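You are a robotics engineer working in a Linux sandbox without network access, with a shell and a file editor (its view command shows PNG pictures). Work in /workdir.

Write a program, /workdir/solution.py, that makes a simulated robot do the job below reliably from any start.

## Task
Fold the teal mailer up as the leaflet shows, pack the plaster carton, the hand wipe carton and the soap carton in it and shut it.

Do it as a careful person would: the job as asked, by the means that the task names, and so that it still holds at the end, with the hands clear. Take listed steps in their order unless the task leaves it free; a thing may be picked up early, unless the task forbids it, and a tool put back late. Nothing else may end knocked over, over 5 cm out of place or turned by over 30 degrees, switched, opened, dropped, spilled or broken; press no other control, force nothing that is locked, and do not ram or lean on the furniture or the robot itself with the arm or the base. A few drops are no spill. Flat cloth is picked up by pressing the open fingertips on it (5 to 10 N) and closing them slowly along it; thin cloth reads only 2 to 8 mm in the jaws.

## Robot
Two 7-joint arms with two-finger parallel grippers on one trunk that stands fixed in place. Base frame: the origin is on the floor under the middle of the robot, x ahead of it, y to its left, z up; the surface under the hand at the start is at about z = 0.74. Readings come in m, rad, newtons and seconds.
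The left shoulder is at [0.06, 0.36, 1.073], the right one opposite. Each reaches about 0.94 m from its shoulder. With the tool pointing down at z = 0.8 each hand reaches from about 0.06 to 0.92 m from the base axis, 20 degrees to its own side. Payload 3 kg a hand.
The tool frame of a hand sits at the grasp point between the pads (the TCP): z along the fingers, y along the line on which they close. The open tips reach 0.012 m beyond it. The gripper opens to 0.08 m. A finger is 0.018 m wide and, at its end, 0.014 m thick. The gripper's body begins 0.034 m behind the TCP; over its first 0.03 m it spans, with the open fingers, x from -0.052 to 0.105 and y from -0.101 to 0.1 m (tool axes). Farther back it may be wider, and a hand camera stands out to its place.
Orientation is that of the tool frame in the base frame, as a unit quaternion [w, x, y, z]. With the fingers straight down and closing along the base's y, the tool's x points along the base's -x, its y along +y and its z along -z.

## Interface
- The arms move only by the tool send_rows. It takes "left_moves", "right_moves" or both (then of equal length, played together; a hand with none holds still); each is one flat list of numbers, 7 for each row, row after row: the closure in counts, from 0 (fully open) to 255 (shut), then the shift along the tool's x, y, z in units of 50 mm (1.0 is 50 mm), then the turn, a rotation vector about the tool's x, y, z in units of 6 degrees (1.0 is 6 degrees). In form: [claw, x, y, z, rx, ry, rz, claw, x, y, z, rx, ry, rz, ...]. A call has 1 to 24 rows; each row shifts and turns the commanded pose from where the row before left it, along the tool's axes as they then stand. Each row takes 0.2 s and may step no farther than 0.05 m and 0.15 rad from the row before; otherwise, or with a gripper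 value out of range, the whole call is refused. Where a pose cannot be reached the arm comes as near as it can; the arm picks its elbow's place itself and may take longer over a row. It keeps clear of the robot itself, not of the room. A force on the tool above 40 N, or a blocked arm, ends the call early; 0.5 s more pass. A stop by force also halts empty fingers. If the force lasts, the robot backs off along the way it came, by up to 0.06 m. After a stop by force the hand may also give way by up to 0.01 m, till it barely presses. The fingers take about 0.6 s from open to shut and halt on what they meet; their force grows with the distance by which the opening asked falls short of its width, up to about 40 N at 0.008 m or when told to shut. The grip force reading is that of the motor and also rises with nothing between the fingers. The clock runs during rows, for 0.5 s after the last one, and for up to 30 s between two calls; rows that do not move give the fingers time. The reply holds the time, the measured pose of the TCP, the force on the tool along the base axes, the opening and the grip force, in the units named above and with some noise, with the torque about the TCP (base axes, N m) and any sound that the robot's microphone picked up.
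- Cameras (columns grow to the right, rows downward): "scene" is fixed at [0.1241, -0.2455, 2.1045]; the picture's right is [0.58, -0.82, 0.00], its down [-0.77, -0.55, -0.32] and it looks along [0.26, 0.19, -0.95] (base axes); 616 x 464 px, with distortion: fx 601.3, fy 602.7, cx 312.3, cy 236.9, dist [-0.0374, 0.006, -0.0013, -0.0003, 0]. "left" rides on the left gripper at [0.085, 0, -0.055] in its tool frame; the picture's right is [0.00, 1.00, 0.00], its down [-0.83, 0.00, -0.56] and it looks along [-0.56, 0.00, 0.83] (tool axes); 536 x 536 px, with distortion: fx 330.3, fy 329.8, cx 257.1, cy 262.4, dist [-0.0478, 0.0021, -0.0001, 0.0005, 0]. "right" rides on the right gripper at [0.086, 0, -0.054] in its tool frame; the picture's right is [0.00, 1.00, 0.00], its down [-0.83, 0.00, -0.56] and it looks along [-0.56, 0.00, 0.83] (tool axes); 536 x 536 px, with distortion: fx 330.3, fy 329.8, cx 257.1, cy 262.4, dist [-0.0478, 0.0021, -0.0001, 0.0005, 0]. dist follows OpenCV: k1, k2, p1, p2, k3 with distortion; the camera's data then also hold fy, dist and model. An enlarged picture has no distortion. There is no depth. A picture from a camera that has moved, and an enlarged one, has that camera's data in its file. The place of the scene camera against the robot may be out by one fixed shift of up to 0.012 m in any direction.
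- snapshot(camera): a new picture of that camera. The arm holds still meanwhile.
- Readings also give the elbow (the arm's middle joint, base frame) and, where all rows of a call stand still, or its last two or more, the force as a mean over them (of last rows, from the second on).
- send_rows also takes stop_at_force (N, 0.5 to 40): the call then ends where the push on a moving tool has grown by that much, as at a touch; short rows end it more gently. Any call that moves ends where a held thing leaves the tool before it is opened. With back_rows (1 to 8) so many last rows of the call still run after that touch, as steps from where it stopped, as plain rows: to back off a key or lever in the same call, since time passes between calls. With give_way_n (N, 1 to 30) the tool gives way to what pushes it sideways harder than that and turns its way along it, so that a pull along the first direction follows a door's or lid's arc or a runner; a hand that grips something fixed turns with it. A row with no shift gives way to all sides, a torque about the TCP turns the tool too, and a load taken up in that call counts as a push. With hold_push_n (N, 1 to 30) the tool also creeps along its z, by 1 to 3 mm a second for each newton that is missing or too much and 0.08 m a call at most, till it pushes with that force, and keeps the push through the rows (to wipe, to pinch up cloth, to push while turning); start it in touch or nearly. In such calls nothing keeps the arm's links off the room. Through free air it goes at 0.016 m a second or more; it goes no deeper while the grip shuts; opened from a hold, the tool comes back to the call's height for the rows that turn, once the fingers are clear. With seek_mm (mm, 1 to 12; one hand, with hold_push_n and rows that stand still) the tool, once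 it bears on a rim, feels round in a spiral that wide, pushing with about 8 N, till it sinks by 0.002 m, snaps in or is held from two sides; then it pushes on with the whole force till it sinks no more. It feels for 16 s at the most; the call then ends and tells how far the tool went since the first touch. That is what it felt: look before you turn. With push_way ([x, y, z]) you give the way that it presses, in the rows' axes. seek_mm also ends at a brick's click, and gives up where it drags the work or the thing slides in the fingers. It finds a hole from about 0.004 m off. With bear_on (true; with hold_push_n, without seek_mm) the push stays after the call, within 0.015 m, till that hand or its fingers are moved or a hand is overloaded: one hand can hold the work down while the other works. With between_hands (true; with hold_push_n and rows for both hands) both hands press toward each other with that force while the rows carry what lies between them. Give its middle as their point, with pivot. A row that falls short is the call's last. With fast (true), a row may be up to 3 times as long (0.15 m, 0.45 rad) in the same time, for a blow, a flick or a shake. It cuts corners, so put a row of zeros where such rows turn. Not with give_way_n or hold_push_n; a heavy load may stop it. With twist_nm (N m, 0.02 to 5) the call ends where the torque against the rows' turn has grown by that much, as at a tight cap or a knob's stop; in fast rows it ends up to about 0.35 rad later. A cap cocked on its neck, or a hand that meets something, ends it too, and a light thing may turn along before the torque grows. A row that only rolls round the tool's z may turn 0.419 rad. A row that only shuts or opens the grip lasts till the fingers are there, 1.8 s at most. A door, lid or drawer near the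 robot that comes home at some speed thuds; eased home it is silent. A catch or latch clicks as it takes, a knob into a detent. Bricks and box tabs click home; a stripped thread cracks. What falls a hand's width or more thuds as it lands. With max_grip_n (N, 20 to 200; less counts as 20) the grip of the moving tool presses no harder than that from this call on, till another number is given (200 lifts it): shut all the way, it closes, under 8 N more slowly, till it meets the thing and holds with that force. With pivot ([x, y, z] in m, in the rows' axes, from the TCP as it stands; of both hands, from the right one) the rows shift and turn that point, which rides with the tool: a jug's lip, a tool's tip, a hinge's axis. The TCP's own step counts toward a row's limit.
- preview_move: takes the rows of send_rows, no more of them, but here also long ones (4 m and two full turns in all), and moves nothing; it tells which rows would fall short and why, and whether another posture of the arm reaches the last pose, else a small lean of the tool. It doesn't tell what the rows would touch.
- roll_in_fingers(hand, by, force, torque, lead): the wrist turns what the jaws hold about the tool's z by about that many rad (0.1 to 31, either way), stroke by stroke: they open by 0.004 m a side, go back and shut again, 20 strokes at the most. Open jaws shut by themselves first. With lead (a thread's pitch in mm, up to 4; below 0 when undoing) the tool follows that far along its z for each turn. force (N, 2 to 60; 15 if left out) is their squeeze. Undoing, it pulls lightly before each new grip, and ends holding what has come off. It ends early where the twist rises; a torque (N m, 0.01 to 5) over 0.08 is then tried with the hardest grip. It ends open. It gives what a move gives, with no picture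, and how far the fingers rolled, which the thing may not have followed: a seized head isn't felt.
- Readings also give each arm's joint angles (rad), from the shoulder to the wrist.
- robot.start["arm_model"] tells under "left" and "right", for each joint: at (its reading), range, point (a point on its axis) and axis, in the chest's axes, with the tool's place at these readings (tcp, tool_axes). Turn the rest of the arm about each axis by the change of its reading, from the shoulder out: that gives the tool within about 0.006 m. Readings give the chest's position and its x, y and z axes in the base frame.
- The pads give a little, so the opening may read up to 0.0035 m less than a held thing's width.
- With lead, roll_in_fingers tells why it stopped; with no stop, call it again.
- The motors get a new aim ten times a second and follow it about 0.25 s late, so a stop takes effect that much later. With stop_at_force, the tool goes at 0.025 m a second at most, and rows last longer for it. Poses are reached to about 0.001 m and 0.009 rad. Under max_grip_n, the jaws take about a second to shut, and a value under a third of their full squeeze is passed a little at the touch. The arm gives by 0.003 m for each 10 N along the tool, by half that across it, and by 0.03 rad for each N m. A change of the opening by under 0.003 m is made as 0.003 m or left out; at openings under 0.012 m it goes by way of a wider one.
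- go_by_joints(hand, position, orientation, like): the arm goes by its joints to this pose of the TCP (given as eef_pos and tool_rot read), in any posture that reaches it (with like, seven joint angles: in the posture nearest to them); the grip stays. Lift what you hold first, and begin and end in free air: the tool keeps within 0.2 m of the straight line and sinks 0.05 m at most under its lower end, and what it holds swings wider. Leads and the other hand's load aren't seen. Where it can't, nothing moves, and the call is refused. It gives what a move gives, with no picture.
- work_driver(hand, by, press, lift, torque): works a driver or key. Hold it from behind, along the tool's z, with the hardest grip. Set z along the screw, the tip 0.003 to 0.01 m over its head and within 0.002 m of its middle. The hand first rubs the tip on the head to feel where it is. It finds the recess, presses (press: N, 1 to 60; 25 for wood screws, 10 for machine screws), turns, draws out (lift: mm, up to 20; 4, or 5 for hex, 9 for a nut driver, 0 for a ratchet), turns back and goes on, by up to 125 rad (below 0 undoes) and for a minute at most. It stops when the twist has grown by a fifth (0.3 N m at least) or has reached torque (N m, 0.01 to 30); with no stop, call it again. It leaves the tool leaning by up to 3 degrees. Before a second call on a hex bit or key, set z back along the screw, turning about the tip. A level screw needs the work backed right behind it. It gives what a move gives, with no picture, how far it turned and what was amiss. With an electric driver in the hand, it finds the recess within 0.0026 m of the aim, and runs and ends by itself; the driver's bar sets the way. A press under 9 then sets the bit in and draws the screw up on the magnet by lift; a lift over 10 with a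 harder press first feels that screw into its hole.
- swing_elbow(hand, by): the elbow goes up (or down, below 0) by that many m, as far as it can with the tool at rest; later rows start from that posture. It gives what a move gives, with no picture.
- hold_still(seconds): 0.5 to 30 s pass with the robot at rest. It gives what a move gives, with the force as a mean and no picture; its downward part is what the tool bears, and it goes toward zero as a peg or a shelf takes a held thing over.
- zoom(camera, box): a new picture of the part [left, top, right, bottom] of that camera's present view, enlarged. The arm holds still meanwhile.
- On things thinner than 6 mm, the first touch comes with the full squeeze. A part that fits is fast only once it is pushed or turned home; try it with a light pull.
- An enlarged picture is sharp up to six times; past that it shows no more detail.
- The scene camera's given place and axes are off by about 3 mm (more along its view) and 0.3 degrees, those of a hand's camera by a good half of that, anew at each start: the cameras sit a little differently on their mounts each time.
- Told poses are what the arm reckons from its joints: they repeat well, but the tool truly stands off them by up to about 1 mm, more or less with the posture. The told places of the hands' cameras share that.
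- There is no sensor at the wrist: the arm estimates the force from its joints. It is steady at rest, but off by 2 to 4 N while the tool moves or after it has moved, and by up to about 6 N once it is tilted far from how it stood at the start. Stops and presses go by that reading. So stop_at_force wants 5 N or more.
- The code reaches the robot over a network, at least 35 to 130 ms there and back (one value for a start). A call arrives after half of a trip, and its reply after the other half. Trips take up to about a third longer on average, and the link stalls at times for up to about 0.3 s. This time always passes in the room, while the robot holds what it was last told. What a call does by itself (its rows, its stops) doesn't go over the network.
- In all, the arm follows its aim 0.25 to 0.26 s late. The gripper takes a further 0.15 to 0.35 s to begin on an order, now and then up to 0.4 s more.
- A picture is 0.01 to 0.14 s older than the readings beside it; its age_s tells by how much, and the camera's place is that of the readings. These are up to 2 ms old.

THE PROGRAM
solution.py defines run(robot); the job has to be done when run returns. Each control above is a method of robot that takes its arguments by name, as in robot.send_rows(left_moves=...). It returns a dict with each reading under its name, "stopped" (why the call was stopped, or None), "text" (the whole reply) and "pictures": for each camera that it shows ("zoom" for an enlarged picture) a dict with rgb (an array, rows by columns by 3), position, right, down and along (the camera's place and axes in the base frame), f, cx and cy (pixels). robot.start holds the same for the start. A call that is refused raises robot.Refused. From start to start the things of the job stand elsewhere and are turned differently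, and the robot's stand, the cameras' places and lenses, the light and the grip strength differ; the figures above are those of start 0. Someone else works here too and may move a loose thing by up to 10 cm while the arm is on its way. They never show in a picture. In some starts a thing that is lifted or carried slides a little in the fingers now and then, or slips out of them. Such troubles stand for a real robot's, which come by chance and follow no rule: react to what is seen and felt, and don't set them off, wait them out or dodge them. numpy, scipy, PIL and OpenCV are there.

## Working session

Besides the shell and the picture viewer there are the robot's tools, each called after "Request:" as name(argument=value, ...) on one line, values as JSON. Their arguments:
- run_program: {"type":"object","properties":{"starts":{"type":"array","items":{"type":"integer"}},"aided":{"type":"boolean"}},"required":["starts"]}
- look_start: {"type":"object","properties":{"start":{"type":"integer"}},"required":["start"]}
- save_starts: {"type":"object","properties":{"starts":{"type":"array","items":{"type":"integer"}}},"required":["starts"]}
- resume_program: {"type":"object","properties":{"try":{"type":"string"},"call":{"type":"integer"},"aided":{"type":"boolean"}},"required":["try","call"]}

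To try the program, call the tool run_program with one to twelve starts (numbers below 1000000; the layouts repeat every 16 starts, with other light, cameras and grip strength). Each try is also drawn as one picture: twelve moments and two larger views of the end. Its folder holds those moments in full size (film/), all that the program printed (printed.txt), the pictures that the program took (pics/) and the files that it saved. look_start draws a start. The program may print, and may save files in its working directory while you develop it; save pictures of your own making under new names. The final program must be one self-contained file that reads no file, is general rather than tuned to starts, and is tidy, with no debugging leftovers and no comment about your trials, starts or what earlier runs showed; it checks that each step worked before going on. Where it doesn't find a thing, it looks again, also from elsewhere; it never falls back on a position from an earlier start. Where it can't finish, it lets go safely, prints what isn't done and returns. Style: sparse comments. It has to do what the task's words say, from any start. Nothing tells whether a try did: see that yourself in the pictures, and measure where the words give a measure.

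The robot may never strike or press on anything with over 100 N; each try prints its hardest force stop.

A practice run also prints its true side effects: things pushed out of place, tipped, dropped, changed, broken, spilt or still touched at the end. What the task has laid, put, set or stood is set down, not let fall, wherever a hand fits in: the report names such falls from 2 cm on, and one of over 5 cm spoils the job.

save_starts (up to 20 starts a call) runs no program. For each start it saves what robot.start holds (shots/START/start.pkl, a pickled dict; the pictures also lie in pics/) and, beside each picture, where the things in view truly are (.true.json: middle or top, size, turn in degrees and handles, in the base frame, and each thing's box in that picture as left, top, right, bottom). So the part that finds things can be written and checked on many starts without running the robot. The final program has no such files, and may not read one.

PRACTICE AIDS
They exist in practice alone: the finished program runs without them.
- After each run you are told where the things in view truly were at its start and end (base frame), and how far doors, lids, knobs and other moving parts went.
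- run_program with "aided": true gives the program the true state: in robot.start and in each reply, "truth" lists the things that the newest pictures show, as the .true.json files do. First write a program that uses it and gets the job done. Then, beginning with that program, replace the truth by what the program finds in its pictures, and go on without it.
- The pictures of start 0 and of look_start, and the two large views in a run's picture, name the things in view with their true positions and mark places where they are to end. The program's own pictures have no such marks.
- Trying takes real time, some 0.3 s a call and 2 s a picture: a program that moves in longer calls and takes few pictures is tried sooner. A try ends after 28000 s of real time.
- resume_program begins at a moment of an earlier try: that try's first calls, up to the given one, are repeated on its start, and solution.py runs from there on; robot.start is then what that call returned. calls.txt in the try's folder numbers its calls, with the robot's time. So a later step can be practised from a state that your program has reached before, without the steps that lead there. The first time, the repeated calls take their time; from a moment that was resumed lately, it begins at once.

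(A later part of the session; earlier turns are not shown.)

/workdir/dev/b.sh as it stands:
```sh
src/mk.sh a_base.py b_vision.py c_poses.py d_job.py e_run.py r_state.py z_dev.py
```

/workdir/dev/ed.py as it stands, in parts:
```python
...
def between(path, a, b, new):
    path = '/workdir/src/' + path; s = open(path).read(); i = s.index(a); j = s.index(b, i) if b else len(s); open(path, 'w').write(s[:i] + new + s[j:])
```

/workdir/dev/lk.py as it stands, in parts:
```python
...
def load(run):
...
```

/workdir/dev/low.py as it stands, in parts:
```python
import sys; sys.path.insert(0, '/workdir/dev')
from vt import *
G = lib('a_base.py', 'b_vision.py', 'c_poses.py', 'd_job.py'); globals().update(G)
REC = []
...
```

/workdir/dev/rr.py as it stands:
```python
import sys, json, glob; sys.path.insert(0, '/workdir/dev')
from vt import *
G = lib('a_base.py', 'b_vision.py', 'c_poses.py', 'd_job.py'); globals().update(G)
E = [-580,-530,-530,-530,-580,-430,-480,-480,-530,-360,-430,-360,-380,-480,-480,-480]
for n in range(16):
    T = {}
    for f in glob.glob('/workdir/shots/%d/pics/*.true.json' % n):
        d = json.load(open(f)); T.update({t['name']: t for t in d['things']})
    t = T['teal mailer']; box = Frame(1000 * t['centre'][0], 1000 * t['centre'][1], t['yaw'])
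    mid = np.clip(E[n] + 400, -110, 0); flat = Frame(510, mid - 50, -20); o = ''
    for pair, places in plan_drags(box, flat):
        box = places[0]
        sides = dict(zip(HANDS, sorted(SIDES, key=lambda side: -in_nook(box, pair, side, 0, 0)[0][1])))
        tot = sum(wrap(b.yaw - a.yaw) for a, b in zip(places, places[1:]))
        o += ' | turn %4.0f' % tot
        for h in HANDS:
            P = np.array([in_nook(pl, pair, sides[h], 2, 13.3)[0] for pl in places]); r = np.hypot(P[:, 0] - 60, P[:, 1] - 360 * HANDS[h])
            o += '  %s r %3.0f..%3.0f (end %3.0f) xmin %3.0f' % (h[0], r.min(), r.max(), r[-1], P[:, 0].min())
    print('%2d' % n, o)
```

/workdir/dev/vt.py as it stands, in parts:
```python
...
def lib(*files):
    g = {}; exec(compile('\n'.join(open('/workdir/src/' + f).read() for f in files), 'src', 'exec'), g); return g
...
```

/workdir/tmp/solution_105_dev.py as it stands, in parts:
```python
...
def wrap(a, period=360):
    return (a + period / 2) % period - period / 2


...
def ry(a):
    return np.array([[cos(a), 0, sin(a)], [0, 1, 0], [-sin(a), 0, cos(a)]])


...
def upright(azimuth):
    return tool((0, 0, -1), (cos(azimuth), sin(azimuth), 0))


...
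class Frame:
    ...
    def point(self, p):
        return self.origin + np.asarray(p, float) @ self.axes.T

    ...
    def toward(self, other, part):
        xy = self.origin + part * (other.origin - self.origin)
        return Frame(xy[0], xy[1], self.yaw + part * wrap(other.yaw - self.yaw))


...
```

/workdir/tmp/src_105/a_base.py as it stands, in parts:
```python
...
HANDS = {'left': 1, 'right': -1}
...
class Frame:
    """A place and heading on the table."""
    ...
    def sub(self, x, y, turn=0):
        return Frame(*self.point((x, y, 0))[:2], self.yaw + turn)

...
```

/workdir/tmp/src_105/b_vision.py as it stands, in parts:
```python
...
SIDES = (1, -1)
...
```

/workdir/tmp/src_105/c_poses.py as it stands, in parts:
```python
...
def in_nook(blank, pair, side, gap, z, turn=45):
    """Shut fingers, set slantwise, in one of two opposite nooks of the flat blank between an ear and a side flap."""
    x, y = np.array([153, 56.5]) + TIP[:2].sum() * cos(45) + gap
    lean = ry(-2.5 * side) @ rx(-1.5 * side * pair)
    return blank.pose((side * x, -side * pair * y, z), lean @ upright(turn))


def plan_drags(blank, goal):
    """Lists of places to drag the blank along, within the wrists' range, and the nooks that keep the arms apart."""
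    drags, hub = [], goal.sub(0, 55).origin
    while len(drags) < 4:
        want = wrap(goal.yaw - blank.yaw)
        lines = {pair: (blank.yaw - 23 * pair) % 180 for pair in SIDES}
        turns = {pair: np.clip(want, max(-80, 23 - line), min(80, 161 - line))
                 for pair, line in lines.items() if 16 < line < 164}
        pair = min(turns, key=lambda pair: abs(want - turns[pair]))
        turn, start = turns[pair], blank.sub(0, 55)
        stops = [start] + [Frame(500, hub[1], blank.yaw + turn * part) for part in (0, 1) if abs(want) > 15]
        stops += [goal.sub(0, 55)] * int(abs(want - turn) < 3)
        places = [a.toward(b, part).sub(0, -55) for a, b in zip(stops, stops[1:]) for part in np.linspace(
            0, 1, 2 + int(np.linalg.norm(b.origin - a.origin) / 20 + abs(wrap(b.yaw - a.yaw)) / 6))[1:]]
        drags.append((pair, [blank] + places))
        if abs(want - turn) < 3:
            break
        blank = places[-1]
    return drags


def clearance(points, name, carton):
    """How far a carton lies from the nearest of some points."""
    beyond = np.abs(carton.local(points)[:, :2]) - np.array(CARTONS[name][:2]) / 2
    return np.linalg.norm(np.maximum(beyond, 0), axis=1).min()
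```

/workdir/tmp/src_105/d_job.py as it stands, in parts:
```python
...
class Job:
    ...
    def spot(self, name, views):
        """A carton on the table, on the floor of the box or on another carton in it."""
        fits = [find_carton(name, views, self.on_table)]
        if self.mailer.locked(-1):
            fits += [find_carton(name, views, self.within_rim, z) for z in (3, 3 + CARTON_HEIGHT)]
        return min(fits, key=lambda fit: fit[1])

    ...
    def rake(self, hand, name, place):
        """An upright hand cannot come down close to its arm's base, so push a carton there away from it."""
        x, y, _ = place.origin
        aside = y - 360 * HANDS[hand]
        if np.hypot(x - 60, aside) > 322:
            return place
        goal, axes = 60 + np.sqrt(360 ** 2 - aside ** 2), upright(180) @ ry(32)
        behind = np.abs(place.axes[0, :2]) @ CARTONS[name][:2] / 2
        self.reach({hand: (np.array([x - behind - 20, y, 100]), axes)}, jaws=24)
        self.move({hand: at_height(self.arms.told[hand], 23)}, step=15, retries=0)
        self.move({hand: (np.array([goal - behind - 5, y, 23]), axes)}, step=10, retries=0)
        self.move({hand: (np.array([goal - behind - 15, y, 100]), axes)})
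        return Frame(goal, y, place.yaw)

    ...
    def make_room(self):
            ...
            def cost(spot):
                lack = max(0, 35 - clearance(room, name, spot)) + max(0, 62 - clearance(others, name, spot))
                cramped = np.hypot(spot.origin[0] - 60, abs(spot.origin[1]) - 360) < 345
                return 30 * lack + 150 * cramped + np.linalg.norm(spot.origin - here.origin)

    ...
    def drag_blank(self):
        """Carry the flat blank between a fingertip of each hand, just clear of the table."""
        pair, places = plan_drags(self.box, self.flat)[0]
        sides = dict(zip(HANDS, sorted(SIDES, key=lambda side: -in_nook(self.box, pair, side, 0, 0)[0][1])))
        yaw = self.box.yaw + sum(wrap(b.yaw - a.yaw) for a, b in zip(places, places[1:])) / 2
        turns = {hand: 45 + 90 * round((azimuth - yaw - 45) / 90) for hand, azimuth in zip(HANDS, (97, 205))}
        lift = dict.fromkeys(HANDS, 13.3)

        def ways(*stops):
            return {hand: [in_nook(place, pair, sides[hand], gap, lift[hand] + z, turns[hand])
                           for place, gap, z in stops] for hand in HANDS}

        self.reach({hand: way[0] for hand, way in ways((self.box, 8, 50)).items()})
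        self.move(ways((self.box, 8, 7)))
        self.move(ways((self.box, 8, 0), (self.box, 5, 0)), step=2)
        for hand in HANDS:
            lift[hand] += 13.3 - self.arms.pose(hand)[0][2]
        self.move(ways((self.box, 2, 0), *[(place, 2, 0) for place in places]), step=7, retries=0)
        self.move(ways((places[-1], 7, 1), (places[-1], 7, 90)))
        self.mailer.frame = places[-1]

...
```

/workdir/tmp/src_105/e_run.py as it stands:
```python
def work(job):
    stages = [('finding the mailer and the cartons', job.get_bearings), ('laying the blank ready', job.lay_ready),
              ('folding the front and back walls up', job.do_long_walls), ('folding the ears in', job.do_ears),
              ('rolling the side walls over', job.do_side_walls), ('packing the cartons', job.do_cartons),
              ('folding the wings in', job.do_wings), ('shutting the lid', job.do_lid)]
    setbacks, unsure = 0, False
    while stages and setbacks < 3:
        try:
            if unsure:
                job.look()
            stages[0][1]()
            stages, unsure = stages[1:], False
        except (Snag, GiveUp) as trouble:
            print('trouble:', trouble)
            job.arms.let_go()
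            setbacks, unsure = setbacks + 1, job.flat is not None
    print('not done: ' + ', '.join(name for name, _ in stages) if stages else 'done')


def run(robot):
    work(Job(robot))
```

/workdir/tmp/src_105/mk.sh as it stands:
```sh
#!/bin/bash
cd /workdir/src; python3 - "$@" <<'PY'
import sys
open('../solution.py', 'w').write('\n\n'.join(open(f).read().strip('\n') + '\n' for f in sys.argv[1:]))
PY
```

```bash
cd /workdir; python3 - <<'E'
import pickle, cv2, numpy as np, glob
ims=[]
for d in sorted(glob.glob('runs/105_*')):
    L=pickle.load(open(d+'/log.pkl','rb')); S={s['n']:s for s in L['shots']}
    l=[l for l in L['looks'] if l['found'] and l['found'][3]['wing',1]<40][-1]
    s=S[l['shots'][0]]; im=cv2.cvtColor(s['pic']['rgb'],cv2.COLOR_RGB2BGR)
    p=s['pic']; c=(np.array([*l['found'][:2],770])/1000-p['position']); u=p['cx']+p['f']*(c@p['right'])/(c@p['along']); v=p['cy']+p['f']*(c@p['down'])/(c@p['along'])
    im=cv2.getRectSubPix(im,(240,240),(float(u),float(v))); im=cv2.resize(im,(300,300)); cv2.putText(im,d[-4:],(5,20),0,0.7,(0,0,255),2); ims.append(im)
cv2.imwrite('tmp/m.png',np.vstack([np.hstack(ims[:5]),np.hstack(ims[5:])]))
E
```

```text
(no output)
```

View /workdir/tmp/m.png

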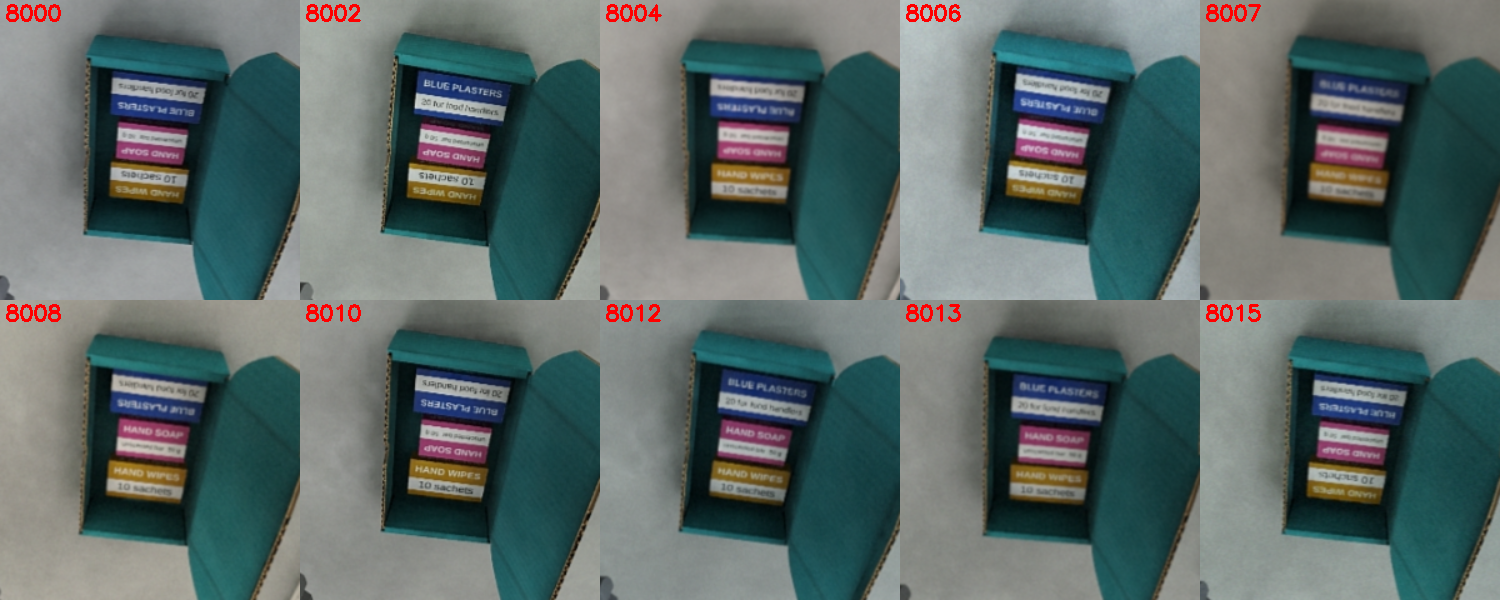

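```bash
cd /workdir; cat > dev/mc.py <<'E'
import sys; sys.path.insert(0, '/workdir/dev')
from vt import *
G = lib('a_base.py', 'b_vision.py', 'c_poses.py', 'd_job.py'); globals().update(G)
rng = np.random.default_rng(0); bad = 0; R = []; N = []
for n in range(3000):
    c = rng.uniform(-190, 50); hub = Frame(rng.uniform(435, 605), c + rng.uniform(-110, 130), rng.uniform(-180, 180)); box = hub.sub(0, -55)
    mid = np.clip(c, -110, 0); flat = Frame(510, mid - 50, -20); lo, hi, sep = 999, 0, 999
    drags = plan_drags(box, flat); N.append(len(drags) if np.linalg.norm(drags[-1][1][-1].origin - flat.origin) < 5 else 9)
    for pair, places in drags:
        sides = dict(zip(HANDS, sorted(SIDES, key=lambda side: -in_nook(places[0], pair, side, 0, 0)[0][1])))
        for h in HANDS:
            P = np.array([in_nook(pl, pair, sides[h], 8, 13.3)[0] for pl in places]); r = np.hypot(P[:, 0] - 60, P[:, 1] - 360 * HANDS[h]); lo, hi = min(lo, r.min()), max(hi, r.max())
    R.append((lo, hi))
R = np.array(R); print('drags', np.bincount(N)); print('near', [(t, (R[:, 0] < t).mean().round(3)) for t in (240, 260, 275, 285, 300, 320)]); print('far', [(t, (R[:, 1] > t).mean().round(3)) for t in (760, 775, 790, 810, 850)])
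E
python3 dev/mc.py
```

```text
drags [   0  917 1357  726]
near [(240, np.float64(0.008)), (260, np.float64(0.019)), (275, np.float64(0.028)), (285, np.float64(0.057)), (300, np.float64(0.284)), (320, np.float64(0.424))]
far [(760, np.float64(0.067)), (775, np.float64(0.043)), (790, np.float64(0.026)), (810, np.float64(0.012)), (850, np.float64(0.002))]
```

```bash
cd /workdir; python3 dev/rr.py > tmp/rr_old.txt; python3 - <<'E'
import sys; sys.path.insert(0,'dev')
from ed import *
between('c_poses.py', "def plan_drags", "def clearance", '''def nook_sides(blank, pair):
    return dict(zip(HANDS, sorted(SIDES, key=lambda side: -in_nook(blank, pair, side, 0, 0)[0][1])))


def from_shoulder(hand, point):
    return np.hypot(point[0] - 60, point[1] - 360 * HANDS[hand])


def strain(blank, pair):
    """How far a pair of nooks lies outside the ring that upright hands reach well."""
    return sum(max(0, abs(from_shoulder(hand, in_nook(blank, pair, side, 8, 0)[0]) - 530) - 240)
               for hand, side in nook_sides(blank, pair).items())


def plan_drags(blank, goal):
    """Lists of places to drag the blank along, within the wrists' range, and the nooks that keep the arms apart."""
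    drags, hub = [], goal.sub(0, 55).origin
    while len(drags) < 4:
        want = wrap(goal.yaw - blank.yaw)
        lines = {pair: (blank.yaw - 23 * pair) % 180 for pair in SIDES}
        turns = {pair: np.clip(want, max(-80, 23 - line), min(80, 161 - line))
                 for pair, line in lines.items() if 16 < line < 164}
        pair = min(turns, key=lambda pair: abs(want - turns[pair]) + 8 * strain(blank, pair))
        turn, stops = turns[pair], [blank.sub(0, 55)]
        last = abs(want - turn) < 3
        stops += [Frame(500, hub[1], blank.yaw + turn * part) for part in (0, 1) if abs(want) > 15 or not last]
        stops += [goal.sub(0, 55)] * int(last)
        places = [a.toward(b, part).sub(0, -55) for a, b in zip(stops, stops[1:]) for part in np.linspace(
            0, 1, 2 + int(np.linalg.norm(b.origin - a.origin) / 20 + abs(wrap(b.yaw - a.yaw)) / 6))[1:]]
        drags.append((pair, [blank] + places))
        if last:
            break
        blank = places[-1]
    return drags


''')
sub('d_job.py', "sides = dict(zip(HANDS, sorted(SIDES, key=lambda side: -in_nook(self.box, pair, side, 0, 0)[0][1])))", "sides = nook_sides(self.box, pair)",
"""        x, y, _ = place.origin
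        aside = y - 360 * HANDS[hand]
        if np.hypot(x - 60, aside) > 322:
            return place
        goal, axes = 60 + np.sqrt(360 ** 2 - aside ** 2), upright(180) @ ry(32)
""", """        if from_shoulder(hand, place.origin) > 322:
            return place
        x, y, _ = place.origin
        goal, axes = 60 + np.sqrt(360 ** 2 - (y - 360 * HANDS[hand]) ** 2), upright(180) @ ry(32)
""",
"cramped = np.hypot(spot.origin[0] - 60, abs(spot.origin[1]) - 360) < 345", "cramped = min(from_shoulder(hand, spot.origin) for hand in HANDS) < 345")
E
python3 dev/mc.py; python3 dev/rr.py | diff - tmp/rr_old.txt
```

```text
drags [   0  894 1365  741]
near [(240, np.float64(0.0)), (260, np.float64(0.003)), (275, np.float64(0.006)), (285, np.float64(0.025)), (300, np.float64(0.245)), (320, np.float64(0.394))]
far [(760, np.float64(0.048)), (775, np.float64(0.025)), (790, np.float64(0.014)), (810, np.float64(0.007)), (850, np.float64(0.002))]
```

```bash
cd /workdir; python3 - <<'E'
import glob,pickle,os,re,numpy as np
for d in sorted(glob.glob('runs/08[1-9]*')+glob.glob('runs/09[12]*')+glob.glob('runs/10[25]*')):
    if not os.path.exists(d+'/log.pkl'): continue
    try: L=pickle.load(open(d+'/log.pkl','rb'))['looks']
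    except Exception as e: continue
    o=[]
    for l in L:
        f=l.get('found')
        if f is None: o.append(('lost',l['shots'][-1])); continue
        m=np.hypot(f[0]-l['prior'][0],f[1]-l['prior'][1])
        if m>22: o.append((l['shots'][-1],round(m)))
    prev=None; p=[]
    for ln in open(d+'/moves.txt'):
        m=re.match(r'(\d+) t\d+ pick:\d+ .*?([lr])\[\s*(-?\d+)\s+(-?\d+)\s+(8[4-7]|1[23]\d)\]',ln)
        if m:
            q=np.array([int(m[3]),int(m[4])])
            if int(m[5])<100 and prev is not None and np.linalg.norm(q-prev)>15: p.append((m[1],round(np.linalg.norm(q-prev))))
            prev=q
        else: prev=None
    if o or p: print(d[5:],'mailer',o,'cartons',p)
E
```

```text
085_start15 mailer [(299, 24)] cartons []
085_start3 mailer [(262, 34)] cartons []
091_start125 mailer [(67, 41), (285, 36), (418, 39), (447, 40), (467, 34), (492, 32), (524, 43), (554, 42), (589, 45), (609, 37), (640, 45)] cartons []
091_start126 mailer [(72, 50)] cartons []
091_start141 mailer [(67, 42)] cartons []
092_start1001 mailer [('lost', 65)] cartons []
092_start3003 mailer [('lost', 57), (397, 40)] cartons []
092_start5005 mailer [(67, 42)] cartons []
102_start7006 mailer [(68, 32)] cartons []
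105_start8013 mailer [(85, 41)] cartons []
```

```bash
cd /workdir; cat src/b_vision.py
```

```text
# name: (length, width, hue, least saturation)
CARTONS = {'plaster carton': (90, 46, 221, 0.17), 'hand wipe carton': (85, 48, 44, 0.22),
           'soap carton': (72, 44, 324, 0.11)}
CARTON_HEIGHT = 17
SIDES = (1, -1)


def cut_pattern():
    """name: (parent, a point of the crease on one of the axes, outline in the flat blank)."""
    def mirror(half):
        return half + [(-x, y) for x, y in half[::-1]]

    tuck_corner = [(65.3 + 20 * cos(a), 264 + 20 * sin(a)) for a in (0, 30, 60, 90)]
    thumb_notch = [(10.5, -117.3), (7.5, -110), (1, -107)]
    panels = {'floor': (None, None, mirror([(100.7, -59), (100.7, 59)])),
              'front': ('floor', (0, -59), mirror([(97.3, -59), (97.3, -117.3)] + thumb_notch)),
              'back': ('floor', (0, 59), mirror([(97.3, 59), (97.3, 117)])),
              'lid': ('back', (0, 117), mirror([(89.5, 117), (89.5, 231.6)])),
              'tuck': ('lid', (0, 231.6), mirror([(85.3, 231.6)] + tuck_corner))}
    ear = [(97.3, 63), (149, 63), (153, 67), (153, 99.6), (128, 113.4), (97.3, 116)]
    wing = [(89.5, 120.5), (100.5, 123), (113, 132), (127, 148.5), (139, 168), (139, 208.4), (89.5, 226)]
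    for s in SIDES:
        for name, parent, outline in (
                ('front ear', 'front', [(x, -y) for x, y in ear]), ('back ear', 'back', ear), ('wing', 'lid', wing),
                ('outer', 'floor', [(100.7, -60.4), (158.7, -60.4), (158.7, 60.4), (100.7, 60.4)]),
                ('top', ('outer', s), [(158.7, -57), (165.6, -56.6), (165.6, 56.6), (158.7, 57)]),
                ('inner', ('top', s), [(165.6, -56.6), (222.8, -53.5), (222.8, 53.5), (165.6, 56.6)])):
            panels[name, s] = parent, (s * outline[0][0], 0), [(s * x, y) for x, y in outline]
    return panels


class Pattern:
    """The flat blank as a map of its panels and as short pieces of their rims."""

    def __init__(self):
        self.panels = cut_pattern()
        self.names = list(self.panels)
        self.map, rims = np.full((1300, 1300), -1, np.int16), []
        for index, (_, _, outline) in enumerate(self.panels.values()):
            outline = np.array([(x, y, 0.0) for x, y in outline])
            cv2.fillPoly(self.map, [np.int32(16 * (2 * outline[:, :2] + 650))], index, shift=4)
            turn = np.sign(cv2.contourArea(np.float32(outline[:, :2]), oriented=True))
            for a, b in zip(outline, np.roll(outline, -1, axis=0)):
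                length = np.linalg.norm(b - a)
                n, out = int(length / 7) + 1, np.cross(b - a, (0, 0, turn)) / length
                rims += [(index, *(a + (b - a) * (k + 0.5) / n), *((b - a) / n / 2), *out) for k in range(n)]
        rims = np.array(rims)
        self.owner, self.point, self.half, self.out = rims[:, 0].astype(int), rims[:, 1:4], rims[:, 4:7], rims[:, 7:]
        self.cut = self.panel_at(self.point + 0.9 * self.out) < 0
        self.slit = self.cut & (self.panel_at(self.point + 4.5 * self.out) >= 0)
        self.ends = np.flatnonzero(np.diff(self.owner)) + 1

    def panel_at(self, points):
        column, row = np.moveaxis(np.clip(2 * points[..., :2] + 650.5, 0, 1299).astype(int), -1, 0)
        return self.map[row, column]


PATTERN = Pattern()
CREASES = [name for name in PATTERN.names[1:] if name[0] != 'top']
RANGES = {name: {'lid': (-45, 105), 'inner': (-20, 186), 'front ear': (-100, 105)}.get(
    name if isinstance(name, str) else name[0], (-20, 105)) for name in CREASES}
FACE = np.array([0, 0, 1.5])


class Mailer:
    """Where the mailer lies and how far each crease is folded; an inner wall's angle includes its wall top's."""

    def __init__(self, frame, fold=None):
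        self.frame, self.fold = frame, dict(fold or dict.fromkeys(CREASES, 0.0))

    def changed(self, shift=(0, 0, 0), turns=()):
        x, y, _ = self.frame.origin
        return Mailer(Frame(x + shift[0], y + shift[1], self.frame.yaw + shift[2]),
                      {name: angle + dict(turns).get(name, 0) for name, angle in self.fold.items()})

    def locked(self, side):
        return self.fold['outer', side] > 80 and self.fold['inner', side] > 160

    def loose(self):
        """The creases that no locked side wall holds."""
        held = [name for s in SIDES if self.locked(s)
                for name in ('front', 'back', ('front ear', s), ('back ear', s), ('inner', s))]
        return [name for name in CREASES if name not in held]

    def placed(self):
        """For each panel, the axes and origin that carry its middle plane from the flat blank into the room."""
        placed, angles = {'floor': (self.frame.axes, self.frame.point(FACE))}, dict(self.fold)
        for s in SIDES:
            angles['top', s] = angles['inner', s] * (0.2 + angles['inner', s] / 600)
            angles['inner', s] -= angles['top', s]
        for name in PATTERN.names[1:]:
            parent, (x, y), _ = PATTERN.panels[name]
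            axes, origin = placed[parent]
            turned = axes @ (rx(np.sign(y) * angles[name]) if y else ry(-np.sign(x) * angles[name]))
            placed[name] = turned, origin + (axes - turned) @ (x, y, 0)
        return [np.array(part) for part in zip(*placed.values())]

    def rims(self):
        return carried(self.placed(), PATTERN.owner, PATTERN.point)

    def possible(self):
        return self.rims()[:, 2].min() > -6 and all(
            RANGES[name][0] < angle < RANGES[name][1] for name, angle in self.fold.items())


def carried(placed, panels, points):
    """Where points of the flat blank are, once its panels are placed."""
    return placed[1][panels] + np.einsum('nij,...nj->...ni', placed[0][panels], points)


def sample(image, pixels):
    if not pixels.size:
        return np.zeros(pixels.shape[:-1] + image.shape[2:])
    flat = np.float32(pixels).reshape(len(pixels), -1, 2)
    return cv2.remap(image, flat, None, cv2.INTER_LINEAR).reshape(pixels.shape[:-1] + image.shape[2:])


class View:
    """A hand camera's picture, taken with the jaws open."""

    def __init__(self, picture, hand, mount):
        self.hand = hand
        self.told = 1000 * np.array(picture['position']) - TABLE, np.column_stack(
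            [picture['right'], picture['down'], picture['along']])
        self.remount(mount)
        self.focus = np.array([picture['f'], picture.get('fy', picture['f'])])
        self.middle, self.dist = np.array([picture['cx'], picture['cy']]), picture.get('dist', np.zeros(5))
        rgb = picture['rgb'].astype(np.float32)
        bright, dim = rgb.max(axis=2), rgb.min(axis=2)
        self.rgb = rgb = rgb * np.float32(0.55 / np.median(rgb[(dim > 0.75 * bright) & (bright > 60)], axis=0))
        self.hsv = cv2.cvtColor(cv2.GaussianBlur(rgb, (0, 0), 0.7), cv2.COLOR_RGB2HSV)
        grid = np.dstack(np.indices(rgb.shape[:2], float)[::-1])
        x, y = np.moveaxis((grid - self.middle) / self.focus, 2, 0)
        fingers = (y > 0.23) & (abs(x) > 0.32) | (y > 0.71)
        self.clear = cv2.erode(np.uint8(~fingers), np.ones((7, 7)), borderValue=0)
        self.teal = cv2.GaussianBlur(np.maximum(rgb[..., 1:].min(axis=2) - rgb[..., 0], 0), (0, 0), 0.7)
        self.tint = self.teal / (self.hsv[..., 2] + 0.02)
        self.blot = self.coloured(187, 16, 0.3) * self.clear
        # Teal at the back of the table counts for little: the leaflet there has teal drawings.
        weight = np.where(self.ground(grid.reshape(-1, 2))[:, 0] > 820, 0.15, 1).reshape(x.shape)
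        self.vote = np.clip((self.tint - 0.27) / 0.1, -1, weight * self.coloured(187, 20, 0)) * self.clear

    def remount(self, mount):
        """Apply the camera's own shift and turn on its mount."""
        place, axes = self.told
        self.place = place + axes @ mount[:3]
        self.axes = axes @ Rotation.from_rotvec(mount[3:], degrees=True).as_matrix()

    def coloured(self, hue, spread, saturation):
        h, s, v = np.moveaxis(self.hsv, 2, 0)
        return np.uint8((abs(wrap(h - hue)) < spread) & (s > saturation) & (v > 0.05))

    def carton(self, name):
        return self.coloured(CARTONS[name][2], 15, CARTONS[name][3])

    def project(self, points):
        local = (points - self.place) @ self.axes
        x, y = np.moveaxis(np.clip(local[..., :2] / np.maximum(local[..., 2:], 1), -2, 2), -1, 0)
        (k1, k2, p1, p2, k3), rr = self.dist, x * x + y * y
        scale = 1 + rr * (k1 + rr * (k2 + rr * k3))
        return self.middle + self.focus * np.stack([x * scale + 2 * p1 * x * y + p2 * (rr + 2 * x * x),
                                                    y * scale + 2 * p2 * x * y + p1 * (rr + 2 * y * y)], axis=-1)

    def ground(self, pixels, z=0):
        flat = cv2.undistortPoints(((pixels - self.middle) / self.focus)[:, None], np.eye(3), np.array(self.dist))[:, 0]
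        rays = np.column_stack([flat, np.ones(len(flat))]) @ self.axes.T
        return self.place + rays * (z - self.place[2]) / np.minimum(rays[:, 2:], -1e-3)


def sketch(placed, view, scale=1):
    """Draw the teal that a view should show. Also returns the rim pieces in sight and their ways to the camera."""
    def pixels(panels, points):
        return np.int32(16 * scale * view.project(carried(placed, panels, points)))

    axes, origins = placed
    drawn = np.zeros(scale * np.array(view.clear.shape), np.uint8)
    for face in pixels(PATTERN.owner, PATTERN.point - PATTERN.half + [[-FACE], [FACE]]):
        for polygon in np.split(face, PATTERN.ends):
            cv2.fillPoly(drawn, [polygon], 1, shift=4)
    eye = np.einsum('pi,pij->pj', view.place - origins, axes)
    sight = eye[PATTERN.owner] - PATTERN.point
    sight /= np.linalg.norm(sight, axis=1, keepdims=True)
    flutes = PATTERN.cut & (np.einsum('ni,ni->n', sight, PATTERN.out) > 0.6 / scale - 0.1)
    asked = np.flatnonzero(flutes | (scale > 1))
    rays = (carried(placed, PATTERN.owner[asked], (PATTERN.point + 0.3 * PATTERN.out)[asked]) - view.place) @ axes
    part, panel = -eye[:, 2:] / (rays[..., 2] + 1e-9), np.arange(len(axes))[:, None]
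    hidden = (PATTERN.panel_at(eye[:, None] + part[..., None] * rays) == panel) & (part > 0) & (part < 1)
    shown = asked[~(hidden & (panel != PATTERN.owner[asked])).any(axis=0)]
    cut = shown[flutes[shown]]
    ends = [PATTERN.point[cut] + along * PATTERN.half[cut] + face * FACE
            for along, face in ((-1, -1), (-1, 1), (1, 1), (1, -1))]
    for quad in pixels(PATTERN.owner[cut], np.array(ends)).swapaxes(0, 1).copy():
        cv2.fillConvexPoly(drawn, quad, 0, shift=4)
    return drawn, shown, sight[shown]


def misfit(mailer, views):
    """The lower, the better the teal that the mailer should show agrees with the views."""
    placed = mailer.placed()
    return -sum(view.vote[sketch(placed, view)[0] > 0].sum() for view in views)


def shuffle(mailer, views, steps):
    """Shift and turn the mailer for as long as it fits better."""
    best = misfit(mailer, views)
    for step in steps:
        while True:
            tries = [mailer.changed(way * step * [1, 1, 0.4]) for way in np.vstack([np.eye(3), -np.eye(3)])]
            costs = [misfit(other, views) for other in tries]
            if min(costs) >= best:
                break
            best, mailer = min(costs), tries[np.argmin(costs)]
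    return mailer


def search(mailer, views):
    """Find the mailer, folded as it is, anywhere in the views."""
    blobs = []
    for view in views:
        count, labels, sizes, _ = cv2.connectedComponentsWithStats(view.blot)
        if count > 1:
            blobs.append(view.ground(1.0 * np.argwhere(labels == 1 + sizes[1:, 4].argmax())[::9, ::-1]))
    if not blobs:
        return mailer
    middle, own = np.median(np.vstack(blobs), axis=0), mailer.frame.local(mailer.rims().mean(axis=0))
    tries = [shuffle(Mailer(Frame(*(middle - rz(yaw) @ own)[:2], yaw), mailer.fold), views, (32, 16))
             for yaw in range(0, 360, 30)]
    return shuffle(min(tries, key=lambda other: misfit(other, views)), views, (8, 4, 2))


def match_edges(mailer, view, reach):
    """Pair each place where the teal should end with the nearest one where it does; weigh how clearly it does."""
    placed = mailer.placed()
    drawn, shown, sight = sketch(placed, view, 3)
    plain = ~PATTERN.slit[shown] | (mailer.rims()[shown, 2] > 8)
    shown, sight = shown[plain], sight[plain]
    bulge = np.cross(sight, PATTERN.half[shown])
    bulge = np.where(PATTERN.cut[shown, None], FACE, 1.5 * bulge / np.linalg.norm(bulge, axis=1, keepdims=True))
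    panels, points = np.tile(PATTERN.owner[shown], 2), np.vstack([PATTERN.point[shown] + way * bulge for way in SIDES])
    pixels, ahead = view.project(carried(placed, panels, [points, points + np.tile(PATTERN.half[shown], (2, 1))]))
    length = np.linalg.norm(ahead - pixels, axis=1) + 1e-9
    normals = (ahead - pixels)[:, ::-1] * [1, -1] / length[:, None]
    inner, outer = (sample(drawn, 3 * pixels + 2 * way * normals).astype(int) for way in (-1, 1))
    keep = (inner != outer) & (sample(view.clear, pixels) > 0)
    pixels, normals = pixels[keep], (normals * (inner - outer)[:, None])[keep]
    offsets = np.arange(-reach - 0.5, reach + 0.6, 0.5)
    profile = sample(view.teal, pixels[:, None] + offsets[:, None] * normals[:, None])
    drop, offsets = np.maximum(profile[:, :-2] - profile[:, 2:], 0), offsets[1:-1]
    peak = offsets[(drop * np.exp(-(offsets / reach) ** 2)).argmax(axis=1)]
    near = drop ** 2 * (abs(offsets - peak[:, None]) <= 1.5) + 1e-12
    found = pixels + normals * (near @ offsets / near.sum(axis=1))[:, None]
    fall = sample(view.tint, found - 2 * normals) - sample(view.tint, found + 1.5 * normals)
    size, clear = np.minimum(length[keep] / 2.5, 1), np.clip(fall / 0.15 - 0.2, 0, 1)
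    return panels[keep], points[keep], found, normals, size, clear


def edge_misses(mailer, views, matches):
    placed = mailer.placed()
    return np.concatenate([size * clear * ((view.project(carried(placed, panels, points)) - found) * normals).sum(1)
                           for view, (panels, points, found, normals, size, clear) in zip(views, matches)])


def agreement(mailer, views):
    """The part of the mailer's edges that the views show where they should be."""
    size, clear = np.hstack([match_edges(mailer, view, 1.5)[4:] for view in views])
    return size @ clear / (size.sum() + 20)


def refine(mailer, views):
    """Adjust the place and the creases a little, so that the edges lie on those that are seen."""
    def unpack(numbers):
        return mailer.changed(numbers[:3], dict(zip(loose, 3 * numbers[3:])))

    def misses(numbers):
        return np.concatenate([edge_misses(unpack(numbers), views, matches), 0.1 * numbers[:3], numbers[3:]])

    loose = mailer.loose()
    numbers = np.zeros(3 + len(loose))
    for reach in (5, 3):
        matches = [match_edges(unpack(numbers), view, reach) for view in views]
        numbers = least_squares(misses, numbers, loss='soft_l1', f_scale=0.7, max_nfev=5).x
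    return unpack(numbers)


def swing(mailer, expected, views):
    """Try each crease at all angles, alone and with the next panel keeping its slope."""
    def cost(other):
        surprise = sum(np.sqrt(abs(other.fold[name] - expected.fold[name]) + 4) for name in CREASES)
        return misfit(other, views) + 8 * surprise

    chains = [('back', 'lid'), ('lid', 'tuck')] + [(('outer', s), ('inner', s)) for s in SIDES]
    for names in [(name,) for name in CREASES] + chains:
        for sweep in (range(-180, 181, 6), (-4, -2, 0, 2, 4)):
            if set(names) <= set(mailer.loose()):
                tries = [mailer.changed(turns=dict(zip(names, (by, -by)))) for by in sweep]
                mailer = min(filter(Mailer.possible, tries), key=cost, default=mailer)
    return mailer


def locate(expected, views):
    """The mailer as the views show it, starting from what is expected; None if nothing fits."""
    fits, near = [], shuffle(expected, views, (16, 8, 4, 2))
    for mailer in [near, expected] + [Mailer(near.frame.sub(0, y), near.fold) for y in (20, -20, 40, -40)]:
        for _ in range(3):
            before = misfit(mailer, views)
            mailer = refine(shuffle(swing(mailer, expected, views), views, (8, 4, 2)), views)
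            if misfit(mailer, views) > before - 150:
                break
        fits.append((agreement(mailer, views), mailer))
        if fits[-1][0] > 0.83 - 0.03 * len(fits):
            break
    score, mailer = max(fits, key=lambda fit: fit[0])
    return mailer if score > 0.7 else None


def calibrate(blank, views):
    """Fit the flat blank's place together with how both cameras sit on their mounts."""
    def unpack(numbers):
        mounts = dict(zip(HANDS, numbers[3:].reshape(2, 6) * [2, 2, 2, 0.2, 0.2, 0.2]))
        for view in views:
            view.remount(mounts[view.hand])
        return blank.changed(numbers[:3]), mounts

    def misses(numbers):
        return np.concatenate([edge_misses(unpack(numbers)[0], views, matches), numbers[3:]])

    numbers = np.zeros(15)
    for reach in (9, 5, 3):
        matches = [match_edges(unpack(numbers)[0], view, reach) for view in views]
        numbers = least_squares(misses, numbers, loss='soft_l1', f_scale=0.5, max_nfev=8).x
    return unpack(numbers)


def carton_patch(name, view, within, z):
    """The pixels of a carton's colour that lie together, and where they would be at the height z."""
    mask = cv2.morphologyEx(view.carton(name), cv2.MORPH_OPEN, np.ones((2, 2), np.uint8))
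    pixels = np.argwhere(mask)[:, ::-1] - 0.5
    if len(pixels):
        pixels = pixels[within(view, pixels)]
    if len(pixels) < 60:
        return None
    points = view.ground(pixels, z)
    some = points[::len(points) // 60]
    middle = some[(np.linalg.norm(some[:, None] - some, axis=2) < 45).sum(axis=1).argmax()]
    for _ in range(3):
        keep = np.linalg.norm(points - middle, axis=1) < 72
        middle = points[keep].mean(axis=0)
    return pixels[keep], points[keep]


def find_carton(name, views, within, bottom=0):
    """The place of a carton that lies flat at the height bottom, and how badly it fits the best view."""
    length, width = CARTONS[name][:2]
    corners = np.array([(x * length / 2, y * width / 2, z) for x in SIDES for y in SIDES for z in (0, CARTON_HEIGHT)])
    ways = np.array([(cos(a), sin(a)) for a in range(0, 360, 10)]).T
    best = None, np.inf
    for view in views:
        patch = carton_patch(name, view, within, bottom + CARTON_HEIGHT)
        if patch is None:
            continue
        (x, y), (a, b), yaw = cv2.minAreaRect(np.float32(patch[1][:, :2]))
        extent, scale = (patch[0] @ ways).max(axis=0), np.linalg.norm(patch[1][0] - view.place) / view.focus[0]

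        def misses(numbers):
            return scale * ((view.project(Frame(*numbers, bottom).point(corners)) @ ways).max(axis=0) - extent)

        fit = least_squares(misses, (x, y, yaw + 90 * (a < b)), loss='soft_l1')
        if np.abs(fit.fun).mean() < best[1]:
            best = Frame(*fit.x, bottom), np.abs(fit.fun).mean()
    return best


def overhang(name, view, pose):
    """How far a held carton reaches from the TCP toward the camera; None if it is not there."""
    (p, axes), reach = pose, np.arange(15.0, 75)
    points = np.array([[[p + axes @ (x, s * y, GRIP_HEIGHT) for y in range(8, 23, 2)] for s in SIDES] for x in reach])
    covered = sample(view.carton(name), view.project(points)).any(axis=2).all(axis=1)
    return reach[covered].max() if covered.any() else None


def table_end(view, side):
    """How far the bare table reaches along y on one side: to its edge or to the tape."""
    ys = side * np.arange(120.0, 680, 2)
    pixels = view.project(np.array([[(x, y, 0) for x in range(420, 760, 5)] for y in ys]))
    bare = (sample(view.clear, pixels) > 0) & (sample(cv2.dilate(view.blot, np.ones((9, 9))), pixels) == 0)
    colours = np.log(sample(view.rgb, pixels) + 0.02)
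    for k in range(len(ys) - 4):
        both = bare[k] & bare[k + 4]
        if both.sum() > 40 and np.quantile(np.abs(colours[k + 4] - colours[k])[both].max(axis=1), 0.2) > 0.07:
            return ys[k + 3]
    return None
```

```bash
cd /workdir; for r in 105_start8013 102_start7006; do head -5 runs/$r/looks.txt | cut -c1-80; grep "drag_blank" runs/$r/moves.txt | cut -c1-120 | head -22; done
```

```text
look@75 t116 (502 -188 356.6)  q0.95 11s
look@85 t138 (476 -151 348.8)  q0.95 3s
look@94 t155 (507 -139 343.0)  q0.95 11s
look@113 t190 (507 -140 343.1) T=58 q0.95 5s
look@128 t221 (506 -144 341.9) F=17 q0.95 11s
76 t124 drag_blank:1051 l[-179   81   63] e1.5 F[-2 -1  0] o0 r[178 -81  64] e1.4 F[ 1  1 -2] o0
77 t124 drag_blank:1052 l[-178   82   20] e1.6 F[ 0 -1 -2] o0 r[178 -80  22] e2.3 F[ 0  2 -3] o0
78 t126 drag_blank:1053 l[-175   79   14] e1.7 F[0 0 0] o0 r[176 -77  15] e2.3 F[ 1  1 -2] o0
79 t132 drag_blank:1056 l[-148  180   14] e1.3 F[-2 -1 -2] o0 r[138 -61  13] e1.8 F[ 0 -1 -3] o0
80 t133 drag_blank:1056 l[-139  181   14] e1.1 F[-1 -1 -2] o0 r[148 -61  13] e2.1 F[ 1 -1 -2] o0
81 t134 drag_blank:1057 l[-142  187  104] e1.3 F[-1 -2 -1] o0 r[151 -67 103] e1.5 F[ 2  2 -3] o0
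86 t144 drag_blank:1051 l[-178   82   64] e1.8 F[-1 -1 -1] o0 r[178 -80  66] e2.3 F[ 2  0 -2] o0
87 t144 drag_blank:1052 l[-178   82   21] e1.6 F[ 0 -2  0] o0 r[178 -80  22] e2.1 F[ 2  1 -2] o0
88 t146 drag_blank:1053 l[-175   80   14] e2.2 F[-2 -1  0] o0 r[176 -77  15] e2.1 F[ 3  0 -2] o0
89 t150 drag_blank:1056 l[-129  130   14] e2.2 F[-1 -2  0] o0 r[188 -71  13] e1.8 F[ 0  1 -4] o0
90 t151 drag_blank:1057 l[-134  135  103] e1.8 F[-2  0 -2] o0 r[193 -77 104] e2.4 F[ 0  1 -2] o0
look@56 t85 (499 4 233.7)  q0.95 3s
look@68 t118 (428 -119 303.3)  q0.96 3s
look@79 t144 (504 -128 339.1) ri=-1 q0.94 5s
look@98 t180 (503 -129 339.4) T=60 q0.95 5s
look@113 t211 (502 -133 339.3) F=17 q0.95 5s
57 t92 drag_blank:1041 l[-177   81   63] e0.7 F[-2 -1  0] o0 r[179 -81  64] e1.6 F[0 0 0] o0
59 t95 drag_blank:1042 l[-178   80   20] e0.9 F[-1 -1  1] o0 r[179 -81  22] e2.0 F[-1  1  0] o0
60 t97 drag_blank:1043 l[-175   77   14] e1.1 F[-2  0  1] o0 r[175 -78  15] e1.7 F[-1  0 -1] o0
61 t103 drag_blank:1046 l[-106   25   14] e1.0 F[-3  4  4] o0 r[265 -34  15] e3.8 F[0 0 0] o0
62 t108 drag_blank:1046 l[-62 -67  13] e1.3 F[-4  3  5] o0 r[277  92  15] e3.4 F[-1 -2 -2] o0
63 t113 drag_blank:1046 l[  17 -116   14] e1.7 F[-3 -1  1] o0 r[224 195  16] e4.3 F[ 0 -1 -1] o0
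64 t114 drag_blank:1047 l[  11 -120  102] e0.9 F[-1 -1  1] o0 r[230 199 106] e4.5 F[ 0  0 -2] o0
69 t126 drag_blank:1041 l[-177   79   63] e1.7 F[0 1 1] o0 r[177 -81  64] e0.4 F[-1  0  0] o0
71 t128 drag_blank:1042 l[-178   79   21] e1.6 F[-1  1 -1] o0 r[178 -81  21] e0.9 F[1 0 1] o0
72 t130 drag_blank:1043 l[-174   75   14] e2.4 F[-1  2  0] o0 r[175 -78  14] e0.7 F[ 0  0 -1] o0
73 t136 drag_blank:1046 l[-157   19   14] e2.1 F[-1  2  1] o0 r[217  49  14] e0.8 F[ 0  0 -1] o0
74 t139 drag_blank:1046 l[-130   19   14] e1.8 F[-2  0  0] o0 r[236 105  13] e0.8 F[-1  1 -1] o0
75 t140 drag_blank:1047 l[-137   21  103] e1.1 F[-2  1  1] o0 r[243 104 103] e0.7 F[-1  0 -1] o0
```

```bash
cd /workdir; python3 - <<'E'
import sys; sys.path.insert(0,'dev')
from ed import *
sub('e_run.py', "except (Snag, GiveUp) as trouble:", "except Exception as trouble:")
E
src/mk.sh a_base.py b_vision.py c_poses.py d_job.py e_run.py; awk 'length>120{print FILENAME": "FNR" "length}' solution.py; wc solution.py; python3 -m pyflakes solution.py 2>&1 | head; python3 - <<'E'
import ast,re
s=open('/workdir/solution.py').read(); t=ast.parse(s)
names=[n.name for n in ast.walk(t) if isinstance(n,(ast.FunctionDef,ast.ClassDef))]+[x.id for n in t.body if isinstance(n,ast.Assign) for x in n.targets if isinstance(x,ast.Name)]
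print('unused:',[n for n in names if len(re.findall(r'\b'+n+r'\b',s))<2])
for f in ast.walk(t):
    if isinstance(f,ast.FunctionDef):
        st={n.id for n in ast.walk(f) if isinstance(n,ast.Name) and isinstance(n.ctx,ast.Store)}|{a.arg for a in f.args.args}; ld={n.id for n in ast.walk(f) if isinstance(n,ast.Name) and isinstance(n.ctx,ast.Load)}
        u=st-ld-{'_','self'}
        if u: print(f.name,u)
print([l.strip() for l in s.split('\n') if '#' in l]); print('open(' in s, s.count('print('))
E
python3 -c "import solution; print('ok')"
```

```text
 1507  9205 74698 solution.py
python3.13: No module named pyflakes
unused: ['run']
['TIP = np.array([9.0, 14.0, 12.3])  # half sizes of the shut fingertips and their reach past the TCP', '# Card that gives way in the jaws is reported as lost, too.', '# name: (length, width, hue, least saturation)', '# Teal at the back of the table counts for little: the leaflet there has teal drawings.', '# Fingers are held a little askew wherever they press, so that they touch with one corner.', '# The edge slips off the finger at first, but keeps enough of a kink for a second bite.']
False 6
ok
```

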